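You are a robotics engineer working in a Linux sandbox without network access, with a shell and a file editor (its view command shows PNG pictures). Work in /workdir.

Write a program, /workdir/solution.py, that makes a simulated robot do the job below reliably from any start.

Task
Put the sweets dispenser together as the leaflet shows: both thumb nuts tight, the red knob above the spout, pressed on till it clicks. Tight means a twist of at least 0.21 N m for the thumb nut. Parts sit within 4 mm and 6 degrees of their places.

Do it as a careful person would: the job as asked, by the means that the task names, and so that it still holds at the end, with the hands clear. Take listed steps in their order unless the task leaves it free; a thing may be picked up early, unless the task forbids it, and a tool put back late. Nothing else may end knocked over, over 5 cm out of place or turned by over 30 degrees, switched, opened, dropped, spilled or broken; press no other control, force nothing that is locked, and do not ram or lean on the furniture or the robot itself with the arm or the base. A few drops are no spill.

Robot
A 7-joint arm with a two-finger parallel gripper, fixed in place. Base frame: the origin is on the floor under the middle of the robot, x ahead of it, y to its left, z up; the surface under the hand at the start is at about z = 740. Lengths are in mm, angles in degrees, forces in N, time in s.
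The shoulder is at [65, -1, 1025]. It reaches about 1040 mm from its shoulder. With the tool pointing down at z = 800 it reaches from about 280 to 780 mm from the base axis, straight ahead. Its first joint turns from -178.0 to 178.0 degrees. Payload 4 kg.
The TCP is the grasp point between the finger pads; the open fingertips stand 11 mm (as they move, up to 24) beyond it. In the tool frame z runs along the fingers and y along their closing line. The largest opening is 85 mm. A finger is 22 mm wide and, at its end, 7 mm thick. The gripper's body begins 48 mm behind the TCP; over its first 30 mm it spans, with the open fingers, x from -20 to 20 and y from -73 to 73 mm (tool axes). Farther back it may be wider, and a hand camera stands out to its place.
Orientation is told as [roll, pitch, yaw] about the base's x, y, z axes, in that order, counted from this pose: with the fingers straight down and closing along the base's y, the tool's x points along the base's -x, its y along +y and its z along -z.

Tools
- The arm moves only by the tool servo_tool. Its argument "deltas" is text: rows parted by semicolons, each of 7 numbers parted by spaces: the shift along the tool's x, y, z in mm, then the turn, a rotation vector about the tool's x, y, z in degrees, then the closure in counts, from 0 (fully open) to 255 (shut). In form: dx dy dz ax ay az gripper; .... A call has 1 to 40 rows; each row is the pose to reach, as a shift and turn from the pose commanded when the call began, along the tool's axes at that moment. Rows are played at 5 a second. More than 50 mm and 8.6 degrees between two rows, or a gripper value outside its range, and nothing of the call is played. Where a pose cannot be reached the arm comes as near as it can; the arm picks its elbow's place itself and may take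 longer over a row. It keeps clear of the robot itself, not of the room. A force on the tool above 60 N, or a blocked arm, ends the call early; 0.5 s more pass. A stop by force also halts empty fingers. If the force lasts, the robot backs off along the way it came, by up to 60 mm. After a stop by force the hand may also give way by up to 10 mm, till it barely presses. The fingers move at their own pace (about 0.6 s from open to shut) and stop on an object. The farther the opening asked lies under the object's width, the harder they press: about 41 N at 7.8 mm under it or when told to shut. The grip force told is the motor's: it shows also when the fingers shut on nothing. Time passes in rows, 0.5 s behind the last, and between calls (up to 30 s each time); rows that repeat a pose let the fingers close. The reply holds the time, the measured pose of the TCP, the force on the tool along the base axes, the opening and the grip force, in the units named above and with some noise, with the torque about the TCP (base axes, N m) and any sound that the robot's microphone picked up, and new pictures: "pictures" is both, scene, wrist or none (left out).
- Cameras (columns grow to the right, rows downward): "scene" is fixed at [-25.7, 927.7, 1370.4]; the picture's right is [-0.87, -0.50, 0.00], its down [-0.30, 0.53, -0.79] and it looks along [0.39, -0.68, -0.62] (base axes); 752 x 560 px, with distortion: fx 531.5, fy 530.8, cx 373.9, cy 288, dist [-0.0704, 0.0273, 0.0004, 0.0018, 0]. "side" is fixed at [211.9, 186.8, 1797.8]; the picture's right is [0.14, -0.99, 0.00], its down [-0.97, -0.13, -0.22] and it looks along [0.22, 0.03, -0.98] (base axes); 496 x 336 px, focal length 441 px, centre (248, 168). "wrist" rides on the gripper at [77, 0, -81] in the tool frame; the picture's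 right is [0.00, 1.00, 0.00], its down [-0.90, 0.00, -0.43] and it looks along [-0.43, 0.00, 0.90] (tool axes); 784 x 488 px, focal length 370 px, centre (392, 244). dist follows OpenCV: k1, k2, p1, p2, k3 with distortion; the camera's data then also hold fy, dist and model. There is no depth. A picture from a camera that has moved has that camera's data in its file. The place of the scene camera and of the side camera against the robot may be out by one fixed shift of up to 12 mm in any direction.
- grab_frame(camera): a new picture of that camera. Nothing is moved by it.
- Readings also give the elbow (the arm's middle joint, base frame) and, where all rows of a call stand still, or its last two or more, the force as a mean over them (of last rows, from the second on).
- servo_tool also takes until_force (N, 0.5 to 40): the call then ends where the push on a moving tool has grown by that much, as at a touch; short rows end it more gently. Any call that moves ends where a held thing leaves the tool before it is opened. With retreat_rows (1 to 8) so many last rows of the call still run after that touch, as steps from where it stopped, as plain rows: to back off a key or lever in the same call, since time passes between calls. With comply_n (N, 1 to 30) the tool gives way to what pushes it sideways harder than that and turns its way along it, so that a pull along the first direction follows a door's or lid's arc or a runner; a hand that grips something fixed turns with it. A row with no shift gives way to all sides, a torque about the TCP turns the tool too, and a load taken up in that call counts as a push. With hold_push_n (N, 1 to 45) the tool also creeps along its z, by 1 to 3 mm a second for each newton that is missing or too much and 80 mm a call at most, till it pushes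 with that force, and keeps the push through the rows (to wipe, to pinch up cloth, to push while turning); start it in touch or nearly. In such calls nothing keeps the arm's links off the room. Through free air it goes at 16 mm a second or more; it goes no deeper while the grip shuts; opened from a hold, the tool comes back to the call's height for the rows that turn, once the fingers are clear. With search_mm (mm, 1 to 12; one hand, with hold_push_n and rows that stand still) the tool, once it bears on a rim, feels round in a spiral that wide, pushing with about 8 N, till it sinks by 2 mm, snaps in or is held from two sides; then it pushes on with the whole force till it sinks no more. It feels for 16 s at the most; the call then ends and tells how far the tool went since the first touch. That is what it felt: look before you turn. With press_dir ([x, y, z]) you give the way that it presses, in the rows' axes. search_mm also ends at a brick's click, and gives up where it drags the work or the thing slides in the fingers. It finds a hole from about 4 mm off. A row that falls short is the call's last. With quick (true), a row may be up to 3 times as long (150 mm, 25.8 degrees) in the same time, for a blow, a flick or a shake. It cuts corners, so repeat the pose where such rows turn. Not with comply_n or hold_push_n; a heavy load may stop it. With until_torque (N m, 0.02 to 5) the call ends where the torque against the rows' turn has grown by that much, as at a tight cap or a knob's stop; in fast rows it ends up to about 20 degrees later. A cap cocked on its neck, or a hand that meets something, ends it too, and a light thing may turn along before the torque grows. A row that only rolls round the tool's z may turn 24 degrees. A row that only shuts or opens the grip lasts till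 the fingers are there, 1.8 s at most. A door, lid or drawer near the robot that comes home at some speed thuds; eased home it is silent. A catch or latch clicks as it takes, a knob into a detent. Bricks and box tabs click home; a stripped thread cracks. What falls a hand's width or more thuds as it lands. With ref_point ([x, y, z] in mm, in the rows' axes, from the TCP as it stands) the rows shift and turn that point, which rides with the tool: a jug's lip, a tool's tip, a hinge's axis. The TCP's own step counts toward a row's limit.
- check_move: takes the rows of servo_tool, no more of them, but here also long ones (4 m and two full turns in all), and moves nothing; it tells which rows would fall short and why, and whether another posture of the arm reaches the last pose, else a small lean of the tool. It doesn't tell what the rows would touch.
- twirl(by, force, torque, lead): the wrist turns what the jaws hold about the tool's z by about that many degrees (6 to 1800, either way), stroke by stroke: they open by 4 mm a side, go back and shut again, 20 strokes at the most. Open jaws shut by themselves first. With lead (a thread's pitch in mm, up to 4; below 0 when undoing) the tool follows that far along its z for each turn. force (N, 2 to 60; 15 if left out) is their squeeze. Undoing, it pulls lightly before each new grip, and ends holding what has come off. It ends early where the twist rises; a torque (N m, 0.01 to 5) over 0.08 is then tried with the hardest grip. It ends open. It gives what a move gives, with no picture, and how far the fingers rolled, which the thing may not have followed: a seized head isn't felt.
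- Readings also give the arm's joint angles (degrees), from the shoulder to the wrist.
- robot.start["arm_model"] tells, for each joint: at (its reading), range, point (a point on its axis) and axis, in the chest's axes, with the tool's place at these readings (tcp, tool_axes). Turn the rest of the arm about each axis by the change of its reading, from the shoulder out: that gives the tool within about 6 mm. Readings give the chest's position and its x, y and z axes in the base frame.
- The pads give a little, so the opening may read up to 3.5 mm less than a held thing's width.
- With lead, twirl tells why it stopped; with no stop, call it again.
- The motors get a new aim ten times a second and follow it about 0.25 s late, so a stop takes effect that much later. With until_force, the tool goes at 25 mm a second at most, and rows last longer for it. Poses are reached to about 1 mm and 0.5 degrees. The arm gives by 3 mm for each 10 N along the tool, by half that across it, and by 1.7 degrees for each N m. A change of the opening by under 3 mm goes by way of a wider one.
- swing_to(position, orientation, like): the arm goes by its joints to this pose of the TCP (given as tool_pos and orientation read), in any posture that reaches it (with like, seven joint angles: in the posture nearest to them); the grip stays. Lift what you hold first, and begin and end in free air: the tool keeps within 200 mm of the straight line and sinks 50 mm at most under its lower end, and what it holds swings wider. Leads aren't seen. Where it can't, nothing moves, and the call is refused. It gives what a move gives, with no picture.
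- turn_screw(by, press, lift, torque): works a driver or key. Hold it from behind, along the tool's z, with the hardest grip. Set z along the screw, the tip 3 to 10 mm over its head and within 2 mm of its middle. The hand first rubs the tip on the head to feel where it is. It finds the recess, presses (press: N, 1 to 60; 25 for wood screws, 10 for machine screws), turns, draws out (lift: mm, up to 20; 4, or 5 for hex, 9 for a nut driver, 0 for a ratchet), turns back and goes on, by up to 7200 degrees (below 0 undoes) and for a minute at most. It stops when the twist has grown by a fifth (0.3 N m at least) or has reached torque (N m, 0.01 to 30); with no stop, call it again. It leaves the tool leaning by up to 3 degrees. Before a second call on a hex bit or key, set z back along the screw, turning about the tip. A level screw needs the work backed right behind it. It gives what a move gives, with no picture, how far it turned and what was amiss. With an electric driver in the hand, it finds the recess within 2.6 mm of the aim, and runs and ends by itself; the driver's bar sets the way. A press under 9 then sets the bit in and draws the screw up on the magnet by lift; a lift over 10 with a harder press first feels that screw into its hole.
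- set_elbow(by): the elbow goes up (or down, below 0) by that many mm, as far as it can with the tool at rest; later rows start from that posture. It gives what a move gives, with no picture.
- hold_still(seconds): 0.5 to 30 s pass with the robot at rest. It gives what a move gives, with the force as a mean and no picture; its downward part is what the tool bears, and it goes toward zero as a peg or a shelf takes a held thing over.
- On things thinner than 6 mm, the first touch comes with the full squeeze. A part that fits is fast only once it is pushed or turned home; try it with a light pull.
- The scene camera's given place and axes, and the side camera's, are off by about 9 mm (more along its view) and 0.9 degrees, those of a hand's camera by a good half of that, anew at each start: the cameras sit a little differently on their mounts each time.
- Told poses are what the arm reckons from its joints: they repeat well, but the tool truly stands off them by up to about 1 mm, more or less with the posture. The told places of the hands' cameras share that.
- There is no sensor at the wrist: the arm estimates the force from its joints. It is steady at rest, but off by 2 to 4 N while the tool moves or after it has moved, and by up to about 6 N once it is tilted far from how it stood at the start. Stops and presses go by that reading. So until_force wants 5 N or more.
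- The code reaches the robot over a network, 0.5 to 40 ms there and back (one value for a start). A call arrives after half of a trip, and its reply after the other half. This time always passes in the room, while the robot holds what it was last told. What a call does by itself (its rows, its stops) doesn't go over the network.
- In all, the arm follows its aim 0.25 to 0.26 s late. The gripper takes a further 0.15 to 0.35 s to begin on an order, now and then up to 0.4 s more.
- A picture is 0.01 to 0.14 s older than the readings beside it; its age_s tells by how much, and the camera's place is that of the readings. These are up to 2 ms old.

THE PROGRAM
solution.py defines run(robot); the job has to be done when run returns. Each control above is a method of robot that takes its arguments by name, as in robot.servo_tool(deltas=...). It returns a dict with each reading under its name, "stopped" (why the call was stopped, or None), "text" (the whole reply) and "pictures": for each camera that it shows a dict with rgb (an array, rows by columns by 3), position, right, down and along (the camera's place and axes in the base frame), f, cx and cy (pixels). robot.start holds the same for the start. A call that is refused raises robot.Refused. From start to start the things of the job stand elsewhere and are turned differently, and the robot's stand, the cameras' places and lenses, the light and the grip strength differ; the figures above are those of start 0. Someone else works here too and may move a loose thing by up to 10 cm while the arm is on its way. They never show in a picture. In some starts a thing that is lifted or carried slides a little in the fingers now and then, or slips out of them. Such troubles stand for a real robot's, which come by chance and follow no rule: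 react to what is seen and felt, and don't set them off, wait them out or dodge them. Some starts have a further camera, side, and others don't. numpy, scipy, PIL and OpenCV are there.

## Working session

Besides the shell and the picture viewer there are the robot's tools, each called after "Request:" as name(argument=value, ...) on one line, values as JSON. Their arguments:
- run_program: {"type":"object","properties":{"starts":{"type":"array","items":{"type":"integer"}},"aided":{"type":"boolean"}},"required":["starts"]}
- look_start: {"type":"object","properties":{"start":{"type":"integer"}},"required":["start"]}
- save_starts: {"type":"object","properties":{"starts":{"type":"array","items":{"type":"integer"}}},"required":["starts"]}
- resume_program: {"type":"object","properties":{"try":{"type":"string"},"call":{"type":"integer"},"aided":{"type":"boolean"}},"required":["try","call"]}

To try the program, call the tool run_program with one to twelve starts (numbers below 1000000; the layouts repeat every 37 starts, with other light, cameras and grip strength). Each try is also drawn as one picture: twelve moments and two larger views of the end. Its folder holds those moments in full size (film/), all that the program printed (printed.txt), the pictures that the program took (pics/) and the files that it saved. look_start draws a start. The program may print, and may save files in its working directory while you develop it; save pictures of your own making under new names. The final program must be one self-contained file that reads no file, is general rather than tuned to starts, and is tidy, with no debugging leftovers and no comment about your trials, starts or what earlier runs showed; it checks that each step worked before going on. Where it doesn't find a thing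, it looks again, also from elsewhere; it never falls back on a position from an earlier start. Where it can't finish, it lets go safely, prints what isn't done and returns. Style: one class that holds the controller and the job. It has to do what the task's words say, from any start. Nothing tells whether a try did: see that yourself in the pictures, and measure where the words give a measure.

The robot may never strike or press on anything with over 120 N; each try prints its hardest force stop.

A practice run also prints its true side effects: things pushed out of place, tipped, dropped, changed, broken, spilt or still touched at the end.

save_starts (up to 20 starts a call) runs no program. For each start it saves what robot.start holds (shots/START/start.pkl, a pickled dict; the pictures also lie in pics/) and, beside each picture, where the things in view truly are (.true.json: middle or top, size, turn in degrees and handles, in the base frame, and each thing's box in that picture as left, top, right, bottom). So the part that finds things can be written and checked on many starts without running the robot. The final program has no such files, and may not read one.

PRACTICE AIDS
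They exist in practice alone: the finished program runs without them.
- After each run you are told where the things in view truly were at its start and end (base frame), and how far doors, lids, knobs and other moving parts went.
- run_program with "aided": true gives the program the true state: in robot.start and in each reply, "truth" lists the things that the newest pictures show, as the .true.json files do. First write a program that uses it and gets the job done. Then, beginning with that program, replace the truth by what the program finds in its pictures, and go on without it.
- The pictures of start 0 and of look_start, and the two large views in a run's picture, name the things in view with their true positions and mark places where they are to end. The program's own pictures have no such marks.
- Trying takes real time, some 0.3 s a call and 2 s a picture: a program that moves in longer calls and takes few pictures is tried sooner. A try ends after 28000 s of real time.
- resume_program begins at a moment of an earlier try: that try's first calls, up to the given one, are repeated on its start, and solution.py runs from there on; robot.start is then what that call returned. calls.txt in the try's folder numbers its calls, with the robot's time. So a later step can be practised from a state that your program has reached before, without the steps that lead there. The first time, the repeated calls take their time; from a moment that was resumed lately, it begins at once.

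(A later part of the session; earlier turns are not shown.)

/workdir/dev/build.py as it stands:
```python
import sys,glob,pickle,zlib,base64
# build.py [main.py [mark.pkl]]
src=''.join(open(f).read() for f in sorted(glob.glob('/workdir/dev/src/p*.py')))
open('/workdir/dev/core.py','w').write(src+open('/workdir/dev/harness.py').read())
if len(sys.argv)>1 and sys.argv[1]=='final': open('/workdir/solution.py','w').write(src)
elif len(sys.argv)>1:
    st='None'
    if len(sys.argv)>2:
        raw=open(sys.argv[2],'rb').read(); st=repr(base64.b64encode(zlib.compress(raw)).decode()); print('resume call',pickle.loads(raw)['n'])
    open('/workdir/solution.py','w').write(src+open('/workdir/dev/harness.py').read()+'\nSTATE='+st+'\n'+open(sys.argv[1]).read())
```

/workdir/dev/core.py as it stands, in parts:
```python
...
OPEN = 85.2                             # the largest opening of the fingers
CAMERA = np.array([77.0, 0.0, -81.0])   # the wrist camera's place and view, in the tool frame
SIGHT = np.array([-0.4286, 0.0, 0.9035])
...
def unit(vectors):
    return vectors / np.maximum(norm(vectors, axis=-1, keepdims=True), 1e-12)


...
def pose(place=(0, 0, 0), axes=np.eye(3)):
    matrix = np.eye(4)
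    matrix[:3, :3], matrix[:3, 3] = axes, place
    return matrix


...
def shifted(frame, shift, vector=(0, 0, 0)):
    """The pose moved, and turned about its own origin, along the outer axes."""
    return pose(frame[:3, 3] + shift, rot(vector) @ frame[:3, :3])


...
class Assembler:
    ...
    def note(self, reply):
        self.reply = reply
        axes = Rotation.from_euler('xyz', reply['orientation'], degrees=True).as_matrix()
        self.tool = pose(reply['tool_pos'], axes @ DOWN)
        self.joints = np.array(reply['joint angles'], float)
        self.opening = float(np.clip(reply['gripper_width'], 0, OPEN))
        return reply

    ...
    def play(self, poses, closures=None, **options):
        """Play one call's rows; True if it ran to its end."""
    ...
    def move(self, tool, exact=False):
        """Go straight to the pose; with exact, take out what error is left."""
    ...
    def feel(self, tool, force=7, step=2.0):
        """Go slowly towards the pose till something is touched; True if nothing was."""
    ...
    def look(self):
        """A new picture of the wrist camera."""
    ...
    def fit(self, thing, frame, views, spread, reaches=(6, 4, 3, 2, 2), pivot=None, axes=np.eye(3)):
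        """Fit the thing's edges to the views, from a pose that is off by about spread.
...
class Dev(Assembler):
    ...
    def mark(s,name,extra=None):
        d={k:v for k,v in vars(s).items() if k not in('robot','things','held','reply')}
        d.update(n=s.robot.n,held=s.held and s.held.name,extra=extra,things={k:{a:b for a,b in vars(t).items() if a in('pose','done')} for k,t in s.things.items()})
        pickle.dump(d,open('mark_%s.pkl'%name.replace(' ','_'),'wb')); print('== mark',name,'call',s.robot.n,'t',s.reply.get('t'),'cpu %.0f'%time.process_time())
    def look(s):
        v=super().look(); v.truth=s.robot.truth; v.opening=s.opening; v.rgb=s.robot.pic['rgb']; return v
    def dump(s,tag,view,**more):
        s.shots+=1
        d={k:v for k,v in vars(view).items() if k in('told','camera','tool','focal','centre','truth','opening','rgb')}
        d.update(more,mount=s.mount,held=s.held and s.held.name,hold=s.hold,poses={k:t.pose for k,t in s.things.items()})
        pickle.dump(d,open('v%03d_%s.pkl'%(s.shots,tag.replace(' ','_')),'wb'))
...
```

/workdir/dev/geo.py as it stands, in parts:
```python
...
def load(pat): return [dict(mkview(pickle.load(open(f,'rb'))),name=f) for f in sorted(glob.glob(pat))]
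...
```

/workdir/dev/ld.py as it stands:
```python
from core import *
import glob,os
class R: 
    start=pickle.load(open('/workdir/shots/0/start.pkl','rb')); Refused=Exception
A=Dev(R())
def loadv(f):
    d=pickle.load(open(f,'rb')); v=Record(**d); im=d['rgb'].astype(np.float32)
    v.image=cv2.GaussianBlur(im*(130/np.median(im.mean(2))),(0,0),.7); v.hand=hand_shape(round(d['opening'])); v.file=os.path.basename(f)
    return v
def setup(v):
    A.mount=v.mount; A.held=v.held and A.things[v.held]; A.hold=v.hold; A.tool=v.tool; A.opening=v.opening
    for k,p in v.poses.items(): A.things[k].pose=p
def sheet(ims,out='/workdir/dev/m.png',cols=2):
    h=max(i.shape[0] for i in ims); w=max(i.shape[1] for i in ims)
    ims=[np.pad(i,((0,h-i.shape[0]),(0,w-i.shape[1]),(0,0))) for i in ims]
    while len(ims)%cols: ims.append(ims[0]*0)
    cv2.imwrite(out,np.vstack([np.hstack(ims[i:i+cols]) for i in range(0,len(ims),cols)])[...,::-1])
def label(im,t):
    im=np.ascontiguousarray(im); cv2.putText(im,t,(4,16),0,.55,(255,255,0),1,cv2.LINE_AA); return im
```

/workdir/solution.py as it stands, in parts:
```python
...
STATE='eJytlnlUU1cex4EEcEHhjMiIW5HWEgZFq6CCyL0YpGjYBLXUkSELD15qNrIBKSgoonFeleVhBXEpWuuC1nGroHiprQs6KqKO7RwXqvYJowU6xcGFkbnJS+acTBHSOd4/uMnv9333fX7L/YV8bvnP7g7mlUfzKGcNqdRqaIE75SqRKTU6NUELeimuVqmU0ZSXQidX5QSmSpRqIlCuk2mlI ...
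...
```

Request:
resume_program(try="022_start0", call=187, aided=true)

```text
start 0: the program ran to its end; ended at 384 s after 39 calls; force stops 0; side effects: none; picture: runs/026_start0/film.png
truly, at the start (base frame, mm): catch dish middle [351.0, 174.0, 751.0], turned -8.0 degrees; wheel housing middle [431.0, 518.0, 766.0], turned -65.0 degrees; paddle wheel middle [170.0, 634.0, 759.0], turned -57.0 degrees; sweets hopper middle [219.0, 467.0, 797.0], turned -133.0 degrees; hopper baffle middle [614.0, 132.0, 770.0], turned -2.0 degrees; hopper lid middle [558.0, 267.0, 754.0], turned -140.0 degrees; sweets ticket middle [657.0, 18.0, 770.0], turned -52.0 degrees; thumb nut middle [208.0, 301.0, 747.0], turned 92.0 degrees; thumb nut middle [536.0, 23.0, 747.0], turned 78.0 degrees; dispenser knob middle [750.0, 296.0, 752.0], turned -120.0 degrees; dispenser stand middle [393.0, 351.0, 808.0], turned -45.0 degrees
truly, at the end (base frame, mm): catch dish middle [354.0, 313.0, 761.0], turned 135.0 degrees; wheel housing middle [424.0, 382.0, 836.0], turned -45.0 degrees; paddle wheel middle [402.0, 554.0, 759.0], turned -75.0 degrees; sweets hopper middle [424.0, 381.0, 921.0], turned -45.0 degrees; hopper baffle middle [614.0, 132.0, 770.0], turned -2.0 degrees; hopper lid middle [558.0, 267.0, 754.0], turned -140.0 degrees; sweets ticket middle [657.0, 18.0, 770.0], turned -52.0 degrees; thumb nut middle [355.0, 451.0, 876.0], turned 36.0 degrees; thumb nut middle [536.0, 23.0, 747.0], turned 78.0 degrees; dispenser knob middle [750.0, 296.0, 752.0], turned -120.0 degrees; dispenser stand middle [393.0, 351.0, 808.0], turned -45.0 degrees; leaflet middle [628.0, 546.0, 873.0], turned -44.0 degrees
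on 256.2 [-95.7   1.3 162.5] [-0.2, -0.1, -15.1] 27.2 [0.3, 1.5, -0.9] 0.06 None [([355.0, 450.0, 882.0], -152.0), ([393.0, 351.0, 808.0], -45.0)]
0 267.7 [-95.3   1.6 162.8] [0.0, -0.2, -15.0] 33.6 [0.1, 0.6, -0.1] 0.09 None [([355.0, 451.0, 881.0], -30.0), ([393.0, 351.0, 808.0], -45.0)]
1 279.2 [-96.9   0.7 160.8] [0.2, 0.5, -15.0] 33.6 [0.8, -1.2, 1.0] 0.04 None [([355.0, 451.0, 881.0], 91.0), ([393.0, 351.0, 808.0], -45.0)]
2 290.5 [-95.2   2.  160.9] [-0.2, -0.3, -15.1] 33.6 [1.1, -0.3, -0.8] -0.01 None [([355.0, 451.0, 880.0], -148.0), ([393.0, 351.0, 808.0], -45.0)]
3 303.2 [-95.8   0.8 160.4] [-0.1, 0.4, -15.1] 34.0 [-0.2, -0.5, -0.2] -0.06 None [([355.0, 451.0, 879.0], -22.0), ([393.0, 351.0, 808.0], -45.0)]
4 315.1 [-95.9   1.6 160.2] [0.1, -0.1, -14.8] 34.4 [-0.8, -0.2, -0.1] 0.07 None [([355.0, 451.0, 879.0], 103.0), ([393.0, 351.0, 808.0], -45.0)]
5 326.8 [-95.4   1.7 160.7] [-0.2, 0.1, -15.2] 34.4 [-0.3, -0.2, 0.2] -0.02 None [([355.0, 451.0, 878.0], -132.0), ([393.0, 351.0, 808.0], -45.0)]
6 338.9 [-96.1   0.3 159.9] [0.0, 0.2, -14.9] 34.0 [0.6, 0.2, 0.7] 0.07 None [([355.0, 451.0, 877.0], -6.0), ([393.0, 351.0, 808.0], -45.0)]
   [209 servo_tool stopped: stopped in row 18: the torque grew by the amount asked; the commanded pose is now the measured one]
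7 346.7 [-95.7   1.8 161.3] [0.0, 0.2, -18.1] 27.2 [1.5, 0.1, 1.2] 0.04 None [([355.0, 451.0, 877.0], -124.0), ([393.0, 351.0, 808.0], -45.0)]
== mark run down call 210 t 346.7 cpu 1
0.3 354.9 [-96.1   1.3 160.4] [0.1, 0.1, -70.3] 41.2 [2.3, 0.0, -0.5] -0.15 50.0 [([355.0, 451.0, 877.0], -174.0), ([393.0, 351.0, 808.0], -45.0)]
0.3 364.5 [-95.7   0.4 160.5] [0.1, 0.0, -69.8] 41.6 [0.0, 0.2, 0.6] 0.0 50.0 [([355.0, 451.0, 877.0], 136.0), ([393.0, 351.0, 808.0], -45.0)]
0.5 374.1 [-96.    0.8 160.2] [-0.7, 0.0, -70.2] 41.6 [1.3, 0.7, 0.4] -0.01 50.0 [([355.0, 451.0, 877.0], 86.0), ([393.0, 351.0, 808.0], -45.0)]
0.8 383.6 [-96.4   1.3 161. ] [0.0, -0.1, -70.3] 41.2 [1.6, 0.4, 1.0] 0.09 50.0 [([355.0, 451.0, 876.0], 36.0), ([393.0, 351.0, 808.0], -45.0)]
t: 383.6
tool_pos: [355.3, 449.7, 900.9]
orientation: [0.0, -0.1, -70.3]
force: [1.6, 0.4, 1.0]
mean force: [1.3, 0.02, 0.9]
ft_torque: [-0.1, 0.29, 0.09]
gripper_width: 41.2
finger_force: 0.0
joint angles: [46.3, 39.7, -18.3, 79.0, 13.1, 63.4, 43.2]
elbow: [248.8, 189.2, 1349.8]
chest position: [0.1, 0.1, 1024.8]
chest axes: [[1.0, 0.0, 0.0], [0.0, 1.0, 0.0], [0.0, 0.0, 1.0]]
fingers rolled: 50.0
strokes: 1
```

```bash
cd /workdir; cat > dev/m8.py <<'E'
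def run(robot):
    a=Dev(robot,STATE); st=a.things['stand']; th=a.things['left nut']
    seat=st.pose@th.seat; a.held=None
    g=[g for g in th.grips if g.cost==0][0]
    def rep(tag,look=True):
        r=a.reply; T=[]
        if look: v=a.look(); T=[t for t in v.truth if t['name'] in('thumb nut','dispenser stand') and t['centre'][2]>800]; a.dump('n',v)
        print(tag,r['t'],(inv(st.pose)@a.tool)[:3,3].round(1),r['orientation'],r['gripper_width'],r['finger_force'],r['force'],r['ft_torque'][2],r.get('fingers rolled'),[(t['centre'],t['yaw']) for t in T])
    base=pose(a.tool[:3,3],(seat@g.tool)[:3,:3]); ex=st.pose[:3,0]
    a.move(shifted(a.tool,4*Z))
    t=shifted(base,2.2*ex+2*Z,33*Z); a.move(t,exact=True)
    a.feel(shifted(t,-8*Z),6,0.6); rep('on')
    base=pose(a.tool[:3,3],base[:3,:3])
    shut,wide=round(255*(1-24.5/OPEN)),round(255*(1-34/OPEN))
    z=0
    def strokes(n,**o):
        nonlocal z
        P,C=[],[]
        for k in range(n):
            if k or a.closure==shut:
                P.append(shifted(base,-z*Z,-33*Z)); C.append(wide)
                for ang in (-11,11,33): P.append(shifted(base,-z*Z,ang*Z)); C.append(wide)
            P.append(shifted(base,-z*Z,33*Z)); C.append(shut)
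            for ang in (11,-11,-33):
                z=min(z+0.06,2); P.append(shifted(base,-z*Z,ang*Z)); C.append(shut)
        a.closure=shut; a.play(P,C,**o)
    for i in range(6):
        strokes(5); rep(i,i==5)
    for i in range(9):
        strokes(1); rep(i)
    a.mark('run down')
    for tq in (.3,.3,.5,.8,1.2):
        a.closure=wide; a.play([a.tool]); a.move(shifted(base,-z*Z,25*Z))
        a.note(a.robot.twirl(by=50,force=15,torque=tq,lead=1)); rep(tq)
    print(a.reply['text'])
E
python3 dev/build.py dev/m8.py runs/022_start0/mark_nut_on.pkl
```

```text
resume call 187
```

Request:
resume_program(try="022_start0", call=187, aided=true)

```text
start 0: the program ran to its end; ended at 432 s after 52 calls; force stops 0; side effects: none; picture: runs/027_start0/film.png
truly, at the start (base frame, mm): catch dish middle [351.0, 174.0, 751.0], turned -8.0 degrees; wheel housing middle [431.0, 518.0, 766.0], turned -65.0 degrees; paddle wheel middle [170.0, 634.0, 759.0], turned -57.0 degrees; sweets hopper middle [219.0, 467.0, 797.0], turned -133.0 degrees; hopper baffle middle [614.0, 132.0, 770.0], turned -2.0 degrees; hopper lid middle [558.0, 267.0, 754.0], turned -140.0 degrees; sweets ticket middle [657.0, 18.0, 770.0], turned -52.0 degrees; thumb nut middle [208.0, 301.0, 747.0], turned 92.0 degrees; thumb nut middle [536.0, 23.0, 747.0], turned 78.0 degrees; dispenser knob middle [750.0, 296.0, 752.0], turned -120.0 degrees; dispenser stand middle [393.0, 351.0, 808.0], turned -45.0 degrees
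truly, at the end (base frame, mm): catch dish middle [354.0, 314.0, 761.0], turned 134.0 degrees; wheel housing middle [424.0, 383.0, 836.0], turned -45.0 degrees; paddle wheel middle [402.0, 554.0, 759.0], turned -75.0 degrees; sweets hopper middle [424.0, 382.0, 921.0], turned -45.0 degrees; hopper baffle middle [614.0, 132.0, 770.0], turned -2.0 degrees; hopper lid middle [558.0, 267.0, 754.0], turned -140.0 degrees; sweets ticket middle [657.0, 18.0, 770.0], turned -52.0 degrees; thumb nut middle [356.0, 452.0, 876.0], turned -118.0 degrees; thumb nut middle [536.0, 23.0, 747.0], turned 78.0 degrees; dispenser knob middle [750.0, 296.0, 752.0], turned -120.0 degrees; dispenser stand middle [393.0, 353.0, 808.0], turned -45.0 degrees; leaflet middle [628.0, 546.0, 873.0], turned -44.0 degrees
.8 [-5.8, -11.5, 4.2] -0.01 None [([356.0, 452.0, 878.0], 116.0), ([393.0, 352.0, 808.0], -45.0)]
1 357.1 [-96.1   1.  160.7] [0.0, 0.0, -78.1] 26.8 10.0 [-4.0, -8.2, 3.0] 0.02 None [([356.0, 452.0, 878.0], 87.0), ([393.0, 352.0, 808.0], -45.0)]
2 361.0 [-95.2   0.7 160.2] [-0.2, 0.0, -78.3] 27.2 10.5 [-4.6, -9.7, 3.1] 0.11 None [([356.0, 452.0, 878.0], 86.0), ([393.0, 352.0, 808.0], -45.0)]
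3 364.4 [-97.6   2.5 160.6] [0.1, 0.1, -77.7] 26.8 11.4 [-5.1, -9.1, 2.0] 0.13 None [([356.0, 452.0, 878.0], 57.0), ([393.0, 352.0, 808.0], -45.0)]
4 367.8 [-96.4   1.8 161.5] [0.2, 0.3, -78.0] 27.6 12.8 [-2.5, -7.0, 3.9] -0.05 None [([356.0, 452.0, 877.0], 21.0), ([393.0, 352.0, 808.0], -45.0)]
5 371.4 [-96.4   1.7 160.6] [-0.2, 0.0, -78.4] 27.2 11.9 [-3.5, -5.9, 4.0] 0.05 None [([356.0, 452.0, 877.0], -37.0), ([393.0, 352.0, 808.0], -45.0)]
6 375.2 [-95.7   1.5 160.3] [0.1, 0.5, -78.0] 27.6 12.8 [-2.1, -5.7, 2.6] 0.02 None [([356.0, 452.0, 877.0], -102.0), ([393.0, 352.0, 808.0], -45.0)]
7 379.0 [-95.8   1.5 161.1] [-0.2, 0.2, -78.0] 27.6 12.7 [-1.7, -5.1, 1.0] 0.08 None [([356.0, 452.0, 877.0], -162.0), ([393.0, 352.0, 808.0], -45.0)]
8 382.9 [-96.1   1.5 160.5] [0.0, 0.2, -78.2] 28.0 16.0 [-0.4, -3.3, 1.3] 0.08 None [([356.0, 452.0, 877.0], 133.0), ([393.0, 352.0, 808.0], -45.0)]
== mark run down call 219 t 382.9 cpu 1
0.3 393.4 [-96.6   2.9 161. ] [0.0, -0.1, -70.1] 42.0 0.1 [0.8, 1.0, 0.3] 0.13 50.0 [([356.0, 452.0, 877.0], 82.0), ([393.0, 352.0, 808.0], -45.0)]
0.3 402.9 [-96.7   2.  161.1] [0.0, 0.2, -69.7] 41.2 0.1 [1.3, -0.4, 1.8] -0.02 50.0 [([356.0, 452.0, 876.0], 33.0), ([393.0, 353.0, 808.0], -45.0)]
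0.5 412.5 [-96.2   2.1 160.2] [0.0, -0.2, -70.2] 41.6 0.0 [1.8, 0.3, 1.0] -0.03 50.0 [([356.0, 452.0, 876.0], -18.0), ([393.0, 353.0, 808.0], -45.0)]
0.8 422.1 [-96.9   2.2 160.6] [-0.4, 0.2, -69.9] 41.6 0.0 [0.2, 0.5, 0.0] -0.01 50.0 [([356.0, 452.0, 876.0], -68.0), ([393.0, 353.0, 808.0], -45.0)]
1.2 431.5 [-96.4   1.8 160.7] [-0.2, 0.1, -70.2] 41.2 0.1 [0.3, -0.4, -0.5] 0.03 50.0 [([356.0, 452.0, 876.0], -118.0), ([393.0, 353.0, 808.0], -45.0)]
t: 431.5
tool_pos: [355.7, 450.1, 900.6]
orientation: [-0.2, 0.1, -70.2]
force: [0.3, -0.4, -0.5]
mean force: [0.23, -0.36, -0.61]
ft_torque: [-0.03, 0.08, 0.03]
gripper_width: 41.2
finger_force: 0.1
joint angles: [48.2, 39.4, -14.6, 78.8, 10.1, 63.3, 45.6]
elbow: [240.9, 193.9, 1350.8]
chest position: [0.1, 0.1, 1024.8]
chest axes: [[1.0, 0.0, 0.0], [0.0, 1.0, 0.0], [0.0, 0.0, 1.0]]
fingers rolled: 50.0
strokes: 1
```

```bash
cd /workdir; cut -c1-200 runs/027_start0/printed.txt | head -9
```

```text
on 256.3 [-96.    1.2 162.7] [-0.1, 0.2, -12.1] 27.2 40.8 [0.9, 0.5, -0.2] 0.04 None [([355.0, 450.0, 882.0], -149.0), ([393.0, 351.0, 808.0], -45.0)]
0 270.7 [-95.9   0.3 162.4] [0.0, 0.3, -78.3] 27.6 11.8 [-0.5, -0.7, 0.2] 0.02 None []
1 286.5 [-96.8   0.4 160.5] [-0.2, -0.1, -78.5] 27.2 11.1 [0.3, -2.4, 0.1] -0.04 None []
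2 302.4 [-94.9  -0.7 161.1] [-0.3, 0.1, -77.4] 27.2 10.8 [-1.4, -4.1, 2.0] 0.09 None []
3 318.0 [-94.9  -0.5 160.1] [-0.3, -0.2, -77.9] 27.2 10.2 [-3.5, -7.0, 3.9] 0.11 None []
4 333.8 [-96.9   1.6 160.5] [0.0, -0.5, -78.2] 26.8 12.5 [-3.3, -11.0, 1.9] 0.08 None []
5 349.9 [-94.8   0.4 161.1] [-0.1, 0.5, -77.8] 27.2 11.8 [-2.6, -8.8, 1.6] 0.08 None [([356.0, 451.0, 878.0], 147.0), ([393.0, 352.0, 808.0], -45.0)]
0 353.3 [-96.    1.  160.6] [-0.2, 0.2, -78.2] 27.2 10.8 [-5.8, -11.5, 4.2] -0.01 None [([356.0, 452.0, 878.0], 116.0), ([393.0, 352.0, 808.0], -45.0)]
1 357.1 [-96.1   1.  160.7] [0.0, 0.0, -78.1] 26.8 10.0 [-4.0, -8.2, 3.0] 0.02 None [([356.0, 452.0, 878.0], 87.0), ([393.0, 352.0, 808.0], -45.0)]
```

```bash
cd /workdir; cat > dev/m8.py <<'E'
def run(robot):
    a=Dev(robot,STATE); st=a.things['stand']; th=a.things['left nut']
    seat=st.pose@th.seat; a.held=None
    g=[g for g in th.grips if g.cost==0][0]
    def rep(tag,look=True):
        r=a.reply; T=[]
        if look: v=a.look(); T=[t for t in v.truth if t['name'] in('thumb nut','dispenser stand') and t['centre'][2]>800]; a.dump('n',v)
        print(tag,r['t'],(inv(st.pose)@a.tool)[:3,3].round(1),r['orientation'][2],r['gripper_width'],r['force'],r['ft_torque'][2],r.get('fingers rolled'),[(t['centre'],t['yaw']) for t in T])
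    base=pose(a.tool[:3,3],(seat@g.tool)[:3,:3]); ex=st.pose[:3,0]
    a.move(shifted(a.tool,4*Z))
    t=shifted(base,2.2*ex+2*Z,33*Z); a.move(t,exact=True)
    a.feel(shifted(t,-8*Z),6,0.6); rep('on')
    base=pose(a.tool[:3,3],base[:3,:3])
    shut,wide=round(255*(1-23/OPEN)),round(255*(1-33/OPEN))
    z=0
    def strokes(n,**o):
        nonlocal z
        P,C=[],[]
        for k in range(n):
            P.append(shifted(base,-z*Z,33*Z)); C.append(shut)
            for ang in (11,-11,-33):
                z=min(z+0.06,2); P.append(shifted(base,-z*Z,ang*Z)); C.append(shut)
            P.append(shifted(base,-z*Z,-33*Z)); C.append(wide)
            for ang in (-11,11,33): P.append(shifted(base,-z*Z,ang*Z)); C.append(wide)
        a.closure=wide; a.play(P,C,**o)
    for i in range(7):
        strokes(5); rep(i)
    a.mark('run down'); n=0
    for i in range(12):
        a.move(shifted(base,-z*Z,30*Z))
        a.note(a.robot.twirl(by=60,force=15,torque=.3,lead=1)); rep(i); n+=bool(a.reply['stopped'])
        if n==2: break
    for tq in (.45,.6,.8,1.1):
        a.move(shifted(base,-z*Z,25*Z))
        a.note(a.robot.twirl(by=50,force=15,torque=tq,lead=1)); rep(tq)
E
python3 dev/build.py dev/m8.py runs/022_start0/mark_nut_on.pkl
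```

```text
resume call 187
```

Request:
resume_program(try="022_start0", call=187, aided=true)

```text
start 0: the program ran to its end; ended at 443 s after 39 calls; force stops 0; side effects: none; picture: runs/028_start0/film.png
truly, at the start (base frame, mm): catch dish middle [351.0, 174.0, 751.0], turned -8.0 degrees; wheel housing middle [431.0, 518.0, 766.0], turned -65.0 degrees; paddle wheel middle [170.0, 634.0, 759.0], turned -57.0 degrees; sweets hopper middle [219.0, 467.0, 797.0], turned -133.0 degrees; hopper baffle middle [614.0, 132.0, 770.0], turned -2.0 degrees; hopper lid middle [558.0, 267.0, 754.0], turned -140.0 degrees; sweets ticket middle [657.0, 18.0, 770.0], turned -52.0 degrees; thumb nut middle [208.0, 301.0, 747.0], turned 92.0 degrees; thumb nut middle [536.0, 23.0, 747.0], turned 78.0 degrees; dispenser knob middle [750.0, 296.0, 752.0], turned -120.0 degrees; dispenser stand middle [393.0, 351.0, 808.0], turned -45.0 degrees
truly, at the end (base frame, mm): catch dish middle [354.0, 313.0, 761.0], turned 135.0 degrees; wheel housing middle [424.0, 382.0, 836.0], turned -45.0 degrees; paddle wheel middle [402.0, 554.0, 759.0], turned -75.0 degrees; sweets hopper middle [424.0, 381.0, 921.0], turned -45.0 degrees; hopper baffle middle [614.0, 132.0, 770.0], turned -2.0 degrees; hopper lid middle [558.0, 267.0, 754.0], turned -140.0 degrees; sweets ticket middle [657.0, 18.0, 770.0], turned -52.0 degrees; thumb nut middle [355.0, 451.0, 876.0], turned 173.0 degrees; thumb nut middle [536.0, 23.0, 747.0], turned 78.0 degrees; dispenser knob middle [750.0, 296.0, 752.0], turned -120.0 degrees; dispenser stand middle [393.0, 351.0, 808.0], turned -45.0 degrees; leaflet middle [628.0, 546.0, 873.0], turned -44.0 degrees
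on 257.4 [-96.    1.3 162.8] -11.9 27.2 [1.6, 0.0, 0.3] 0.07 None [([355.0, 450.0, 882.0], -149.0), ([393.0, 351.0, 808.0], -45.0)]
0 273.5 [-95.6   0.9 161.7] -11.7 32.8 [-0.5, -1.0, 2.9] 0.01 None [([355.0, 450.0, 881.0], -119.0), ([393.0, 351.0, 808.0], -45.0)]
1 289.6 [-96.4   1.3 160.9] -12.0 32.8 [0.6, 1.0, 0.3] 0.08 None [([355.0, 450.0, 880.0], -87.0), ([393.0, 351.0, 808.0], -45.0)]
2 305.7 [-95.9   1.1 161.3] -12.5 33.2 [0.2, 0.6, 0.8] 0.01 None [([355.0, 450.0, 879.0], -51.0), ([393.0, 351.0, 808.0], -45.0)]
3 321.8 [-96.1   1.8 160.9] -11.8 33.2 [1.6, -0.3, 1.1] 0.12 None [([355.0, 450.0, 878.0], -14.0), ([393.0, 351.0, 808.0], -45.0)]
4 337.5 [-96.2   0.7 161.2] -12.1 32.8 [2.2, -0.5, 0.8] 0.01 None [([355.0, 451.0, 877.0], 25.0), ([393.0, 351.0, 808.0], -45.0)]
5 353.9 [-95.1   1.4 159.6] -12.1 32.8 [1.6, 0.3, 0.1] -0.08 None [([355.0, 451.0, 877.0], 55.0), ([393.0, 351.0, 808.0], -45.0)]
6 369.6 [-96.9   1.8 161.5] -11.9 33.2 [0.6, 1.5, 1.7] 0.05 None [([355.0, 451.0, 876.0], -173.0), ([393.0, 351.0, 808.0], -45.0)]
== mark run down call 208 t 369.6 cpu 1
   [210 twirl stopped: the twist at the wrist rose to the torque asked for]
0 382.0 [-95.7   1.7 160.9] -16.6 41.2 [3.5, 1.2, 0.5] 0.12 1.0 [([355.0, 451.0, 876.0], 179.0), ([393.0, 351.0, 808.0], -45.0)]
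   [213 twirl stopped: the twist at the wrist rose to the torque asked for]
1 394.7 [-95.6   1.9 161.2] -18.1 41.2 [0.8, 1.4, -0.4] -0.01 1.0 [([355.0, 451.0, 876.0], 177.0), ([393.0, 351.0, 808.0], -45.0)]
   [216 twirl stopped: the twist at the wrist rose to the torque asked for]
0.45 407.8 [-96.1   1.3 160.4] -24.0 41.6 [0.5, 0.6, 2.0] 0.01 1.0 [([355.0, 451.0, 876.0], 175.0), ([393.0, 351.0, 808.0], -45.0)]
0.6 424.1 [-96.5   1.3 160.2] -72.9 41.6 [1.1, -0.8, 0.7] 0.05 50.0 [([355.0, 451.0, 876.0], 174.0), ([393.0, 351.0, 808.0], -45.0)]
0.8 434.0 [-96.1   0.4 160.9] -70.3 40.8 [1.9, 0.7, 0.4] -0.03 50.0 [([355.0, 451.0, 876.0], 173.0), ([393.0, 351.0, 808.0], -45.0)]
1.1 443.1 [-95.8   0.8 160.8] -70.0 41.6 [2.0, -1.3, -0.4] 0.07 50.0 [([355.0, 451.0, 876.0], 173.0), ([393.0, 351.0, 808.0], -45.0)]
```

```bash
cd /workdir; cut -c1-170 runs/028_start0/printed.txt | head -16
```

```text
on 257.4 [-96.    1.3 162.8] -11.9 27.2 [1.6, 0.0, 0.3] 0.07 None [([355.0, 450.0, 882.0], -149.0), ([393.0, 351.0, 808.0], -45.0)]
0 273.5 [-95.6   0.9 161.7] -11.7 32.8 [-0.5, -1.0, 2.9] 0.01 None [([355.0, 450.0, 881.0], -119.0), ([393.0, 351.0, 808.0], -45.0)]
1 289.6 [-96.4   1.3 160.9] -12.0 32.8 [0.6, 1.0, 0.3] 0.08 None [([355.0, 450.0, 880.0], -87.0), ([393.0, 351.0, 808.0], -45.0)]
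2 305.7 [-95.9   1.1 161.3] -12.5 33.2 [0.2, 0.6, 0.8] 0.01 None [([355.0, 450.0, 879.0], -51.0), ([393.0, 351.0, 808.0], -45.0)]
3 321.8 [-96.1   1.8 160.9] -11.8 33.2 [1.6, -0.3, 1.1] 0.12 None [([355.0, 450.0, 878.0], -14.0), ([393.0, 351.0, 808.0], -45.0)]
4 337.5 [-96.2   0.7 161.2] -12.1 32.8 [2.2, -0.5, 0.8] 0.01 None [([355.0, 451.0, 877.0], 25.0), ([393.0, 351.0, 808.0], -45.0)]
5 353.9 [-95.1   1.4 159.6] -12.1 32.8 [1.6, 0.3, 0.1] -0.08 None [([355.0, 451.0, 877.0], 55.0), ([393.0, 351.0, 808.0], -45.0)]
6 369.6 [-96.9   1.8 161.5] -11.9 33.2 [0.6, 1.5, 1.7] 0.05 None [([355.0, 451.0, 876.0], -173.0), ([393.0, 351.0, 808.0], -45.0)]
== mark run down call 208 t 369.6 cpu 1
   [210 twirl stopped: the twist at the wrist rose to the torque asked for]
0 382.0 [-95.7   1.7 160.9] -16.6 41.2 [3.5, 1.2, 0.5] 0.12 1.0 [([355.0, 451.0, 876.0], 179.0), ([393.0, 351.0, 808.0], -45.0)]
   [213 twirl stopped: the twist at the wrist rose to the torque asked for]
1 394.7 [-95.6   1.9 161.2] -18.1 41.2 [0.8, 1.4, -0.4] -0.01 1.0 [([355.0, 451.0, 876.0], 177.0), ([393.0, 351.0, 808.0], -45.0)]
   [216 twirl stopped: the twist at the wrist rose to the torque asked for]
0.45 407.8 [-96.1   1.3 160.4] -24.0 41.6 [0.5, 0.6, 2.0] 0.01 1.0 [([355.0, 451.0, 876.0], 175.0), ([393.0, 351.0, 808.0], -45.0)]
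0.6 424.1 [-96.5   1.3 160.2] -72.9 41.6 [1.1, -0.8, 0.7] 0.05 50.0 [([355.0, 451.0, 876.0], 174.0), ([393.0, 351.0, 808.0], -45.0)]
```

```bash
cd /workdir
cat dev/m5.py; cat dev/m6.py
```

```text
def run(robot):
    a=Dev(robot,STATE); st=a.things['stand']; th=a.things['left nut']
    print(th.pose[:3,3])
    seat=st.pose@th.seat
    th.grips=[g for g in th.grips if g.cost==0][:1]
    def job():
        a.tight=-50
        plan=a.plan(th,[seat@turn(180*Z)]); print(plan.cost,(inv(st.pose)@plan.goal@plan.grip.tool).round(2)); a.pick(th,plan)
        a.put(th,plan.goal)
    a.retry('left nut',job)
    a.mark('nut on'); a.show('nut',a.look(),th,0)
    cv2.imwrite('scene.png',a.robot.grab_frame(camera='scene')['pictures']['scene']['rgb'][...,::-1])
def run(robot):
    a=Dev(robot,STATE); a.from_truth(robot.start['truth'])
    for n,p in dict(leaflet=pose([628,546,740],rot(-44*Z))).items(): a.things[n].pose=p
    def rel(th):
        T=[t for t in a.look().truth if NAMES[t['name']] in th.name]
        if not T: return 'unseen'
        t=T[0]; return '%s tilt %s yaw %s'%(apply(inv(a.tool),t['centre']).round(0),t['tilt'],round(wrap(t['yaw']-bearing(a.tool[:3,0]),180)))
    for name in ('housing','wheel','lid','baffle','dish','knob','hopper','wheel','housing'):
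        th=a.things[name]
        if th.pose is None: continue
        try:
            p=th.pose[:3,3]*[1,1,0]+TABLE*Z
            a.fingers(80); a.travel(a.within_reach(a.viewpoint(p,400,bearing(p)+180,25),710))
            T=[t for t in a.look().truth if NAMES[t['name']]==name]
            if not T or T[0]['tilt'] not in (0,90) or (T[0]['tilt']==90)!=(name=='wheel'): print(name,'skip',T); continue
            th.pose=true_pose(T[0])[1]
            plan=a.plan(th,[th.pose@s for s in a.turns(th)]); g=plan.grip; tool=plan.start@g.tool
            a.fingers(g.opening); a.travel(tool@pose(-50*Z),[tool]); a.feel(tool,8,5); a.fingers(0)
            a.least=max(.7,g.width-5); a.held,a.hold=th,inv(a.tool)@plan.start; t0=a.reply['t']; out=[rel(th)]
            up=shifted(tool,40*Z); a.move(up); out.append(rel(th))
            high=a.within_reach(shifted(tool,170*Z),710); side=turn((22 if bearing(p)<45 else -22)*Z)@high
            a.follow([high,side,high,up]); out.append(rel(th))
            print(name,' | '.join(out))
            a.feel(shifted(tool,-2*Z),7,4); a.release(g.width)
        except Exception as e:
            print(name,'!!',e,out,'after %.1f'%(a.reply['t']-t0),'height %.0f'%(a.tool[2,3]-tool[2,3])); a.held=None
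            a.move(a.within_reach(shifted(a.tool,60*Z),715)); print('    lies',[(t['centre'],t['tilt']) for t in a.look().truth if NAMES[t['name']]==name])
```

```bash
cd /workdir/dev; cat > t.py <<'E'
from ld import *
for s in range(0,37,3):
    st=pickle.load(open(f'/workdir/shots/{s}/start.pkl','rb')); A.note(st); p=st['pictures']['wrist']
    T=inv(A.tool)@pose(p['position'],Rotation.from_matrix(np.c_[p['right'],p['down'],p['along']]).as_matrix())
    print(s,T[:3,3].round(1),T[:3,2].round(3),p['f'],p['cx'],p['cy'],p.get('dist'),p['rgb'].shape,A.tool[:3,3].round(),st['orientation'],list(st['pictures']))
E
OMP_NUM_THREADS=1 python3 t.py; ls ../runs/008_start17 | head -40
```

```text
0 [ 77.3  -0.7 -80.9] [-0.43   0.     0.903] 370.4 392.0 244.0 None (488, 784, 3) [ 148.  435. 1053.] [-0.1, 0.1, 0.0] ['scene', 'wrist', 'side']
3 [ 76.9   1.2 -80.7] [-0.43  -0.001  0.903] 370.4 392.0 244.0 None (488, 784, 3) [ 447.  108. 1106.] [0.1, -0.1, 0.0] ['scene', 'wrist', 'side']
6 [ 76.3  -0.4 -81.1] [-0.43   0.     0.903] 370.4 392.0 244.0 None (488, 784, 3) [ 330.  346. 1029.] [0.0, 0.0, 0.1] ['scene', 'wrist', 'side']
9 [ 76.2   1.  -80.9] [-0.431 -0.001  0.902] 370.4 392.0 244.0 None (488, 784, 3) [ 449.  -98. 1033.] [0.0, 0.0, 0.0] ['scene', 'wrist', 'side']
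12 [ 76.9   0.8 -81.1] [-0.43  -0.     0.903] 370.4 392.0 244.0 None (488, 784, 3) [ 460.  -12. 1033.] [0.0, 0.0, 0.0] ['scene', 'wrist', 'side']
15 [ 76.7  -0.4 -81.1] [-0.429  0.     0.903] 370.4 392.0 244.0 None (488, 784, 3) [ 440.  131. 1036.] [-0.1, -0.2, 0.0] ['scene', 'wrist', 'side']
18 [ 77.5   0.  -81.3] [-0.429  0.001  0.903] 370.4 392.0 244.0 None (488, 784, 3) [ 532. -106. 1007.] [0.0, 0.0, 0.0] ['scene', 'wrist', 'side']
21 [ 77.6  -0.7 -80.5] [-0.429 -0.001  0.903] 370.4 392.0 244.0 None (488, 784, 3) [ 292.  356. 1061.] [0.1, 0.0, 0.0] ['scene', 'wrist', 'side']
24 [ 76.8   0.8 -80.9] [-0.43   0.001  0.903] 370.4 392.0 244.0 None (488, 784, 3) [ 466.  272. 1064.] [0.1, 0.0, 0.0] ['scene', 'wrist', 'side']
27 [ 77.7   0.6 -81.2] [-0.432 -0.     0.902] 370.4 392.0 244.0 None (488, 784, 3) [ 100.  418. 1020.] [0.0, 0.0, -0.1] ['scene', 'wrist', 'side']
30 [ 77.8  -0.1 -81.2] [-0.431  0.     0.902] 370.4 392.0 244.0 None (488, 784, 3) [ 443.  315. 1064.] [0.0, 0.0, 0.1] ['scene', 'wrist', 'side']
33 [ 77.9  -0.3 -81. ] [-0.43   0.001  0.903] 370.4 392.0 244.0 None (488, 784, 3) [ 370.  274. 1001.] [0.0, 0.0, 0.0] ['scene', 'wrist', 'side']
36 [ 77.4  -0.9 -80.9] [-0.43  -0.     0.903] 370.4 392.0 244.0 None (488, 784, 3) [ 103.  361. 1083.] [0.0, 0.0, 0.0] ['scene', 'wrist', 'side']
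baffle5_0_-45.pkl
baffle5_270_-45.pkl
baffle5_90_25.pkl
calls.txt
dish1_0_0.pkl
dish1_180_0.pkl
dish1_270_0.pkl
dish1_90_-45.pkl
dish1_90_0.pkl
dish1_90_25.pkl
film
film.png
hopper4_0_0.pkl
hopper4_0_25.pkl
hopper4_180_0.pkl
hopper4_270_0.pkl
hopper4_90_-45.pkl
hopper4_90_0.pkl
housing2_0_-45.pkl
housing2_0_0.pkl
housing2_0_25.pkl
housing2_180_0.pkl
housing2_270_0.pkl
housing2_90_0.pkl
knob10_0_0.pkl
knob10_0_25.pkl
knob10_180_0.pkl
knob10_90_-45.pkl
knob10_90_0.pkl
lid6_0_0.pkl
lid6_0_25.pkl
lid6_180_0.pkl
lid6_270_0.pkl
lid6_90_0.pkl
nut8_0_0.pkl
nut8_180_0.pkl
nut8_180_25.pkl
nut8_90_0.pkl
pics
printed.txt
```

```bash
cd /workdir/dev; ls ../runs/011_start0/*.pkl ../runs/014_start0/*.pkl ../runs/018_start0/*.pkl | xargs -n1 basename | tr '\n' ' '; cat > t.py <<'E'
from ld import *
C=pose(CAMERA,np.c_[Y,np.cross(unit(SIGHT),Y),unit(SIGHT)])
out=[]
for f in sorted(glob.glob('../runs/01[48]_start0/v*.pkl'))+sorted(glob.glob('../runs/028_start0/v*.pkl'))[:6]:
    v=loadv(f); setup(v); st=A.things['stand']
    if st.pose is None: continue
    d=inv(v.tool@C)@v.told
    r=[]
    for told in (v.told,v.tool@C):
        v.told=told
        P,sh=A.fit(st,st.pose,[v],[3,3,.01,0,0,1],(6,4,3,2,2)); r.append(P[:2,3]-[424.1,382.1])
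    if sh>.6: print(f[8:],(v.tool[:3,:3]@d[:3,:3].T@C[:3,:3]@d[:3,3]).round(1),r[0].round(1),r[1].round(1),round(sh,2)); out.append(np.r_[r[0],r[1]])
print(np.std(out,0))
E
OMP_NUM_THREADS=1 python3 t.py
```

```text
mark_before_dish.pkl mark_before_hopper.pkl mark_before_housing.pkl mark_before_nuts.pkl mark_before_wheel.pkl mark_hover_dish.pkl mark_hover_hopper.pkl mark_hover_housing.pkl mark_hover_wheel.pkl v001_pick_dish.pkl v002_held_dish.pkl v003_held_dish.pkl v004_pick_housing.pkl v005_held_housing.pkl v006_held_housing.pkl v007_pick_wheel.pkl v008_held_wheel.pkl v009_held_wheel.pkl v010_pick_hopper.pkl v011_held_hopper.pkl v012_held_hopper.pkl mark_before_dish.pkl mark_before_housing.pkl mark_before_wheel.pkl mark_hover_dish.pkl mark_hover_housing.pkl v001_pick_dish.pkl v002_held_dish.pkl v003_held_dish.pkl v004_pick_housing.pkl v005_held_housing.pkl v006_held_housing.pkl v007_pick_wheel.pkl v008_held_wheel.pkl mark_before_hopper.pkl mark_before_nuts.pkl mark_before_wheel.pkl mark_hover_hopper.pkl mark_hover_wheel.pkl v007_pick_wheel.pkl v008_held_wheel.pkl v009_held_wheel.pkl v010_pick_hopper.pkl v011_held_hopper.pkl v012_held_hopper.pkl 014_start0/v001_pick_dish.pkl [-0.7 -0.4  0.2] [-1.4 -1.4] [-0.3 -1.2] 0.82
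014_start0/v003_held_dish.pkl [-0.4 -0.6  0.4] [-1.2 -1.1] [-1.1 -0.3] 0.69
014_start0/v004_pick_housing.pkl [-0.9 -0.5  0.2] [-1.9 -1.7] [-0.6 -0.9] 0.84
014_start0/v005_held_housing.pkl [-0.8 -0.6  0.1] [-2.5 -1.1] [-1.2 -0.7] 0.62
014_start0/v006_held_housing.pkl [-0.8 -0.6 -0.1] [-1.7 -1.3] [-0.7 -0.7] 0.77
018_start0/v009_held_wheel.pkl [-0.5 -0.4 -0.1] [-1.5 -1.4] [-0.4 -0.9] 0.92
018_start0/v010_pick_hopper.pkl [-0.5 -0.5  0.2] [-1.2 -1.8] [-0.3 -1.3] 0.86
018_start0/v011_held_hopper.pkl [-0.8 -1.1 -0.2] [-1.3 -0.9] [-0. -0.] 0.85
018_start0/v012_held_hopper.pkl [-0.5 -0.5 -0.2] [-1.9 -1.2] [-1.5 -0.6] 0.84
028_start0/v016_n.pkl [-0.7 -0.6 -0. ] [-2.4 -1.1] [-1.9 -0.5] 0.86
028_start0/v017_n.pkl [-0.8 -0.6  0.1] [-2.4 -1.1] [-2.2 -0.5] 0.83
028_start0/v018_n.pkl [-0.4 -0.6  0.2] [-2.4 -1.4] [-2.  -0.8] 0.86
028_start0/v019_n.pkl [-0.5 -0.5  0. ] [-2.5 -1.1] [-2.  -0.6] 0.86
028_start0/v020_n.pkl [-0.2 -0.6  0.2] [-2.1 -1.3] [-2.  -0.6] 0.85
028_start0/v021_n.pkl [-0.  -0.6  0.1] [-2.1 -1.3] [-2.1 -0.6] 0.86
[0.47804346 0.22525775 0.75598966 0.3147272 ]
```

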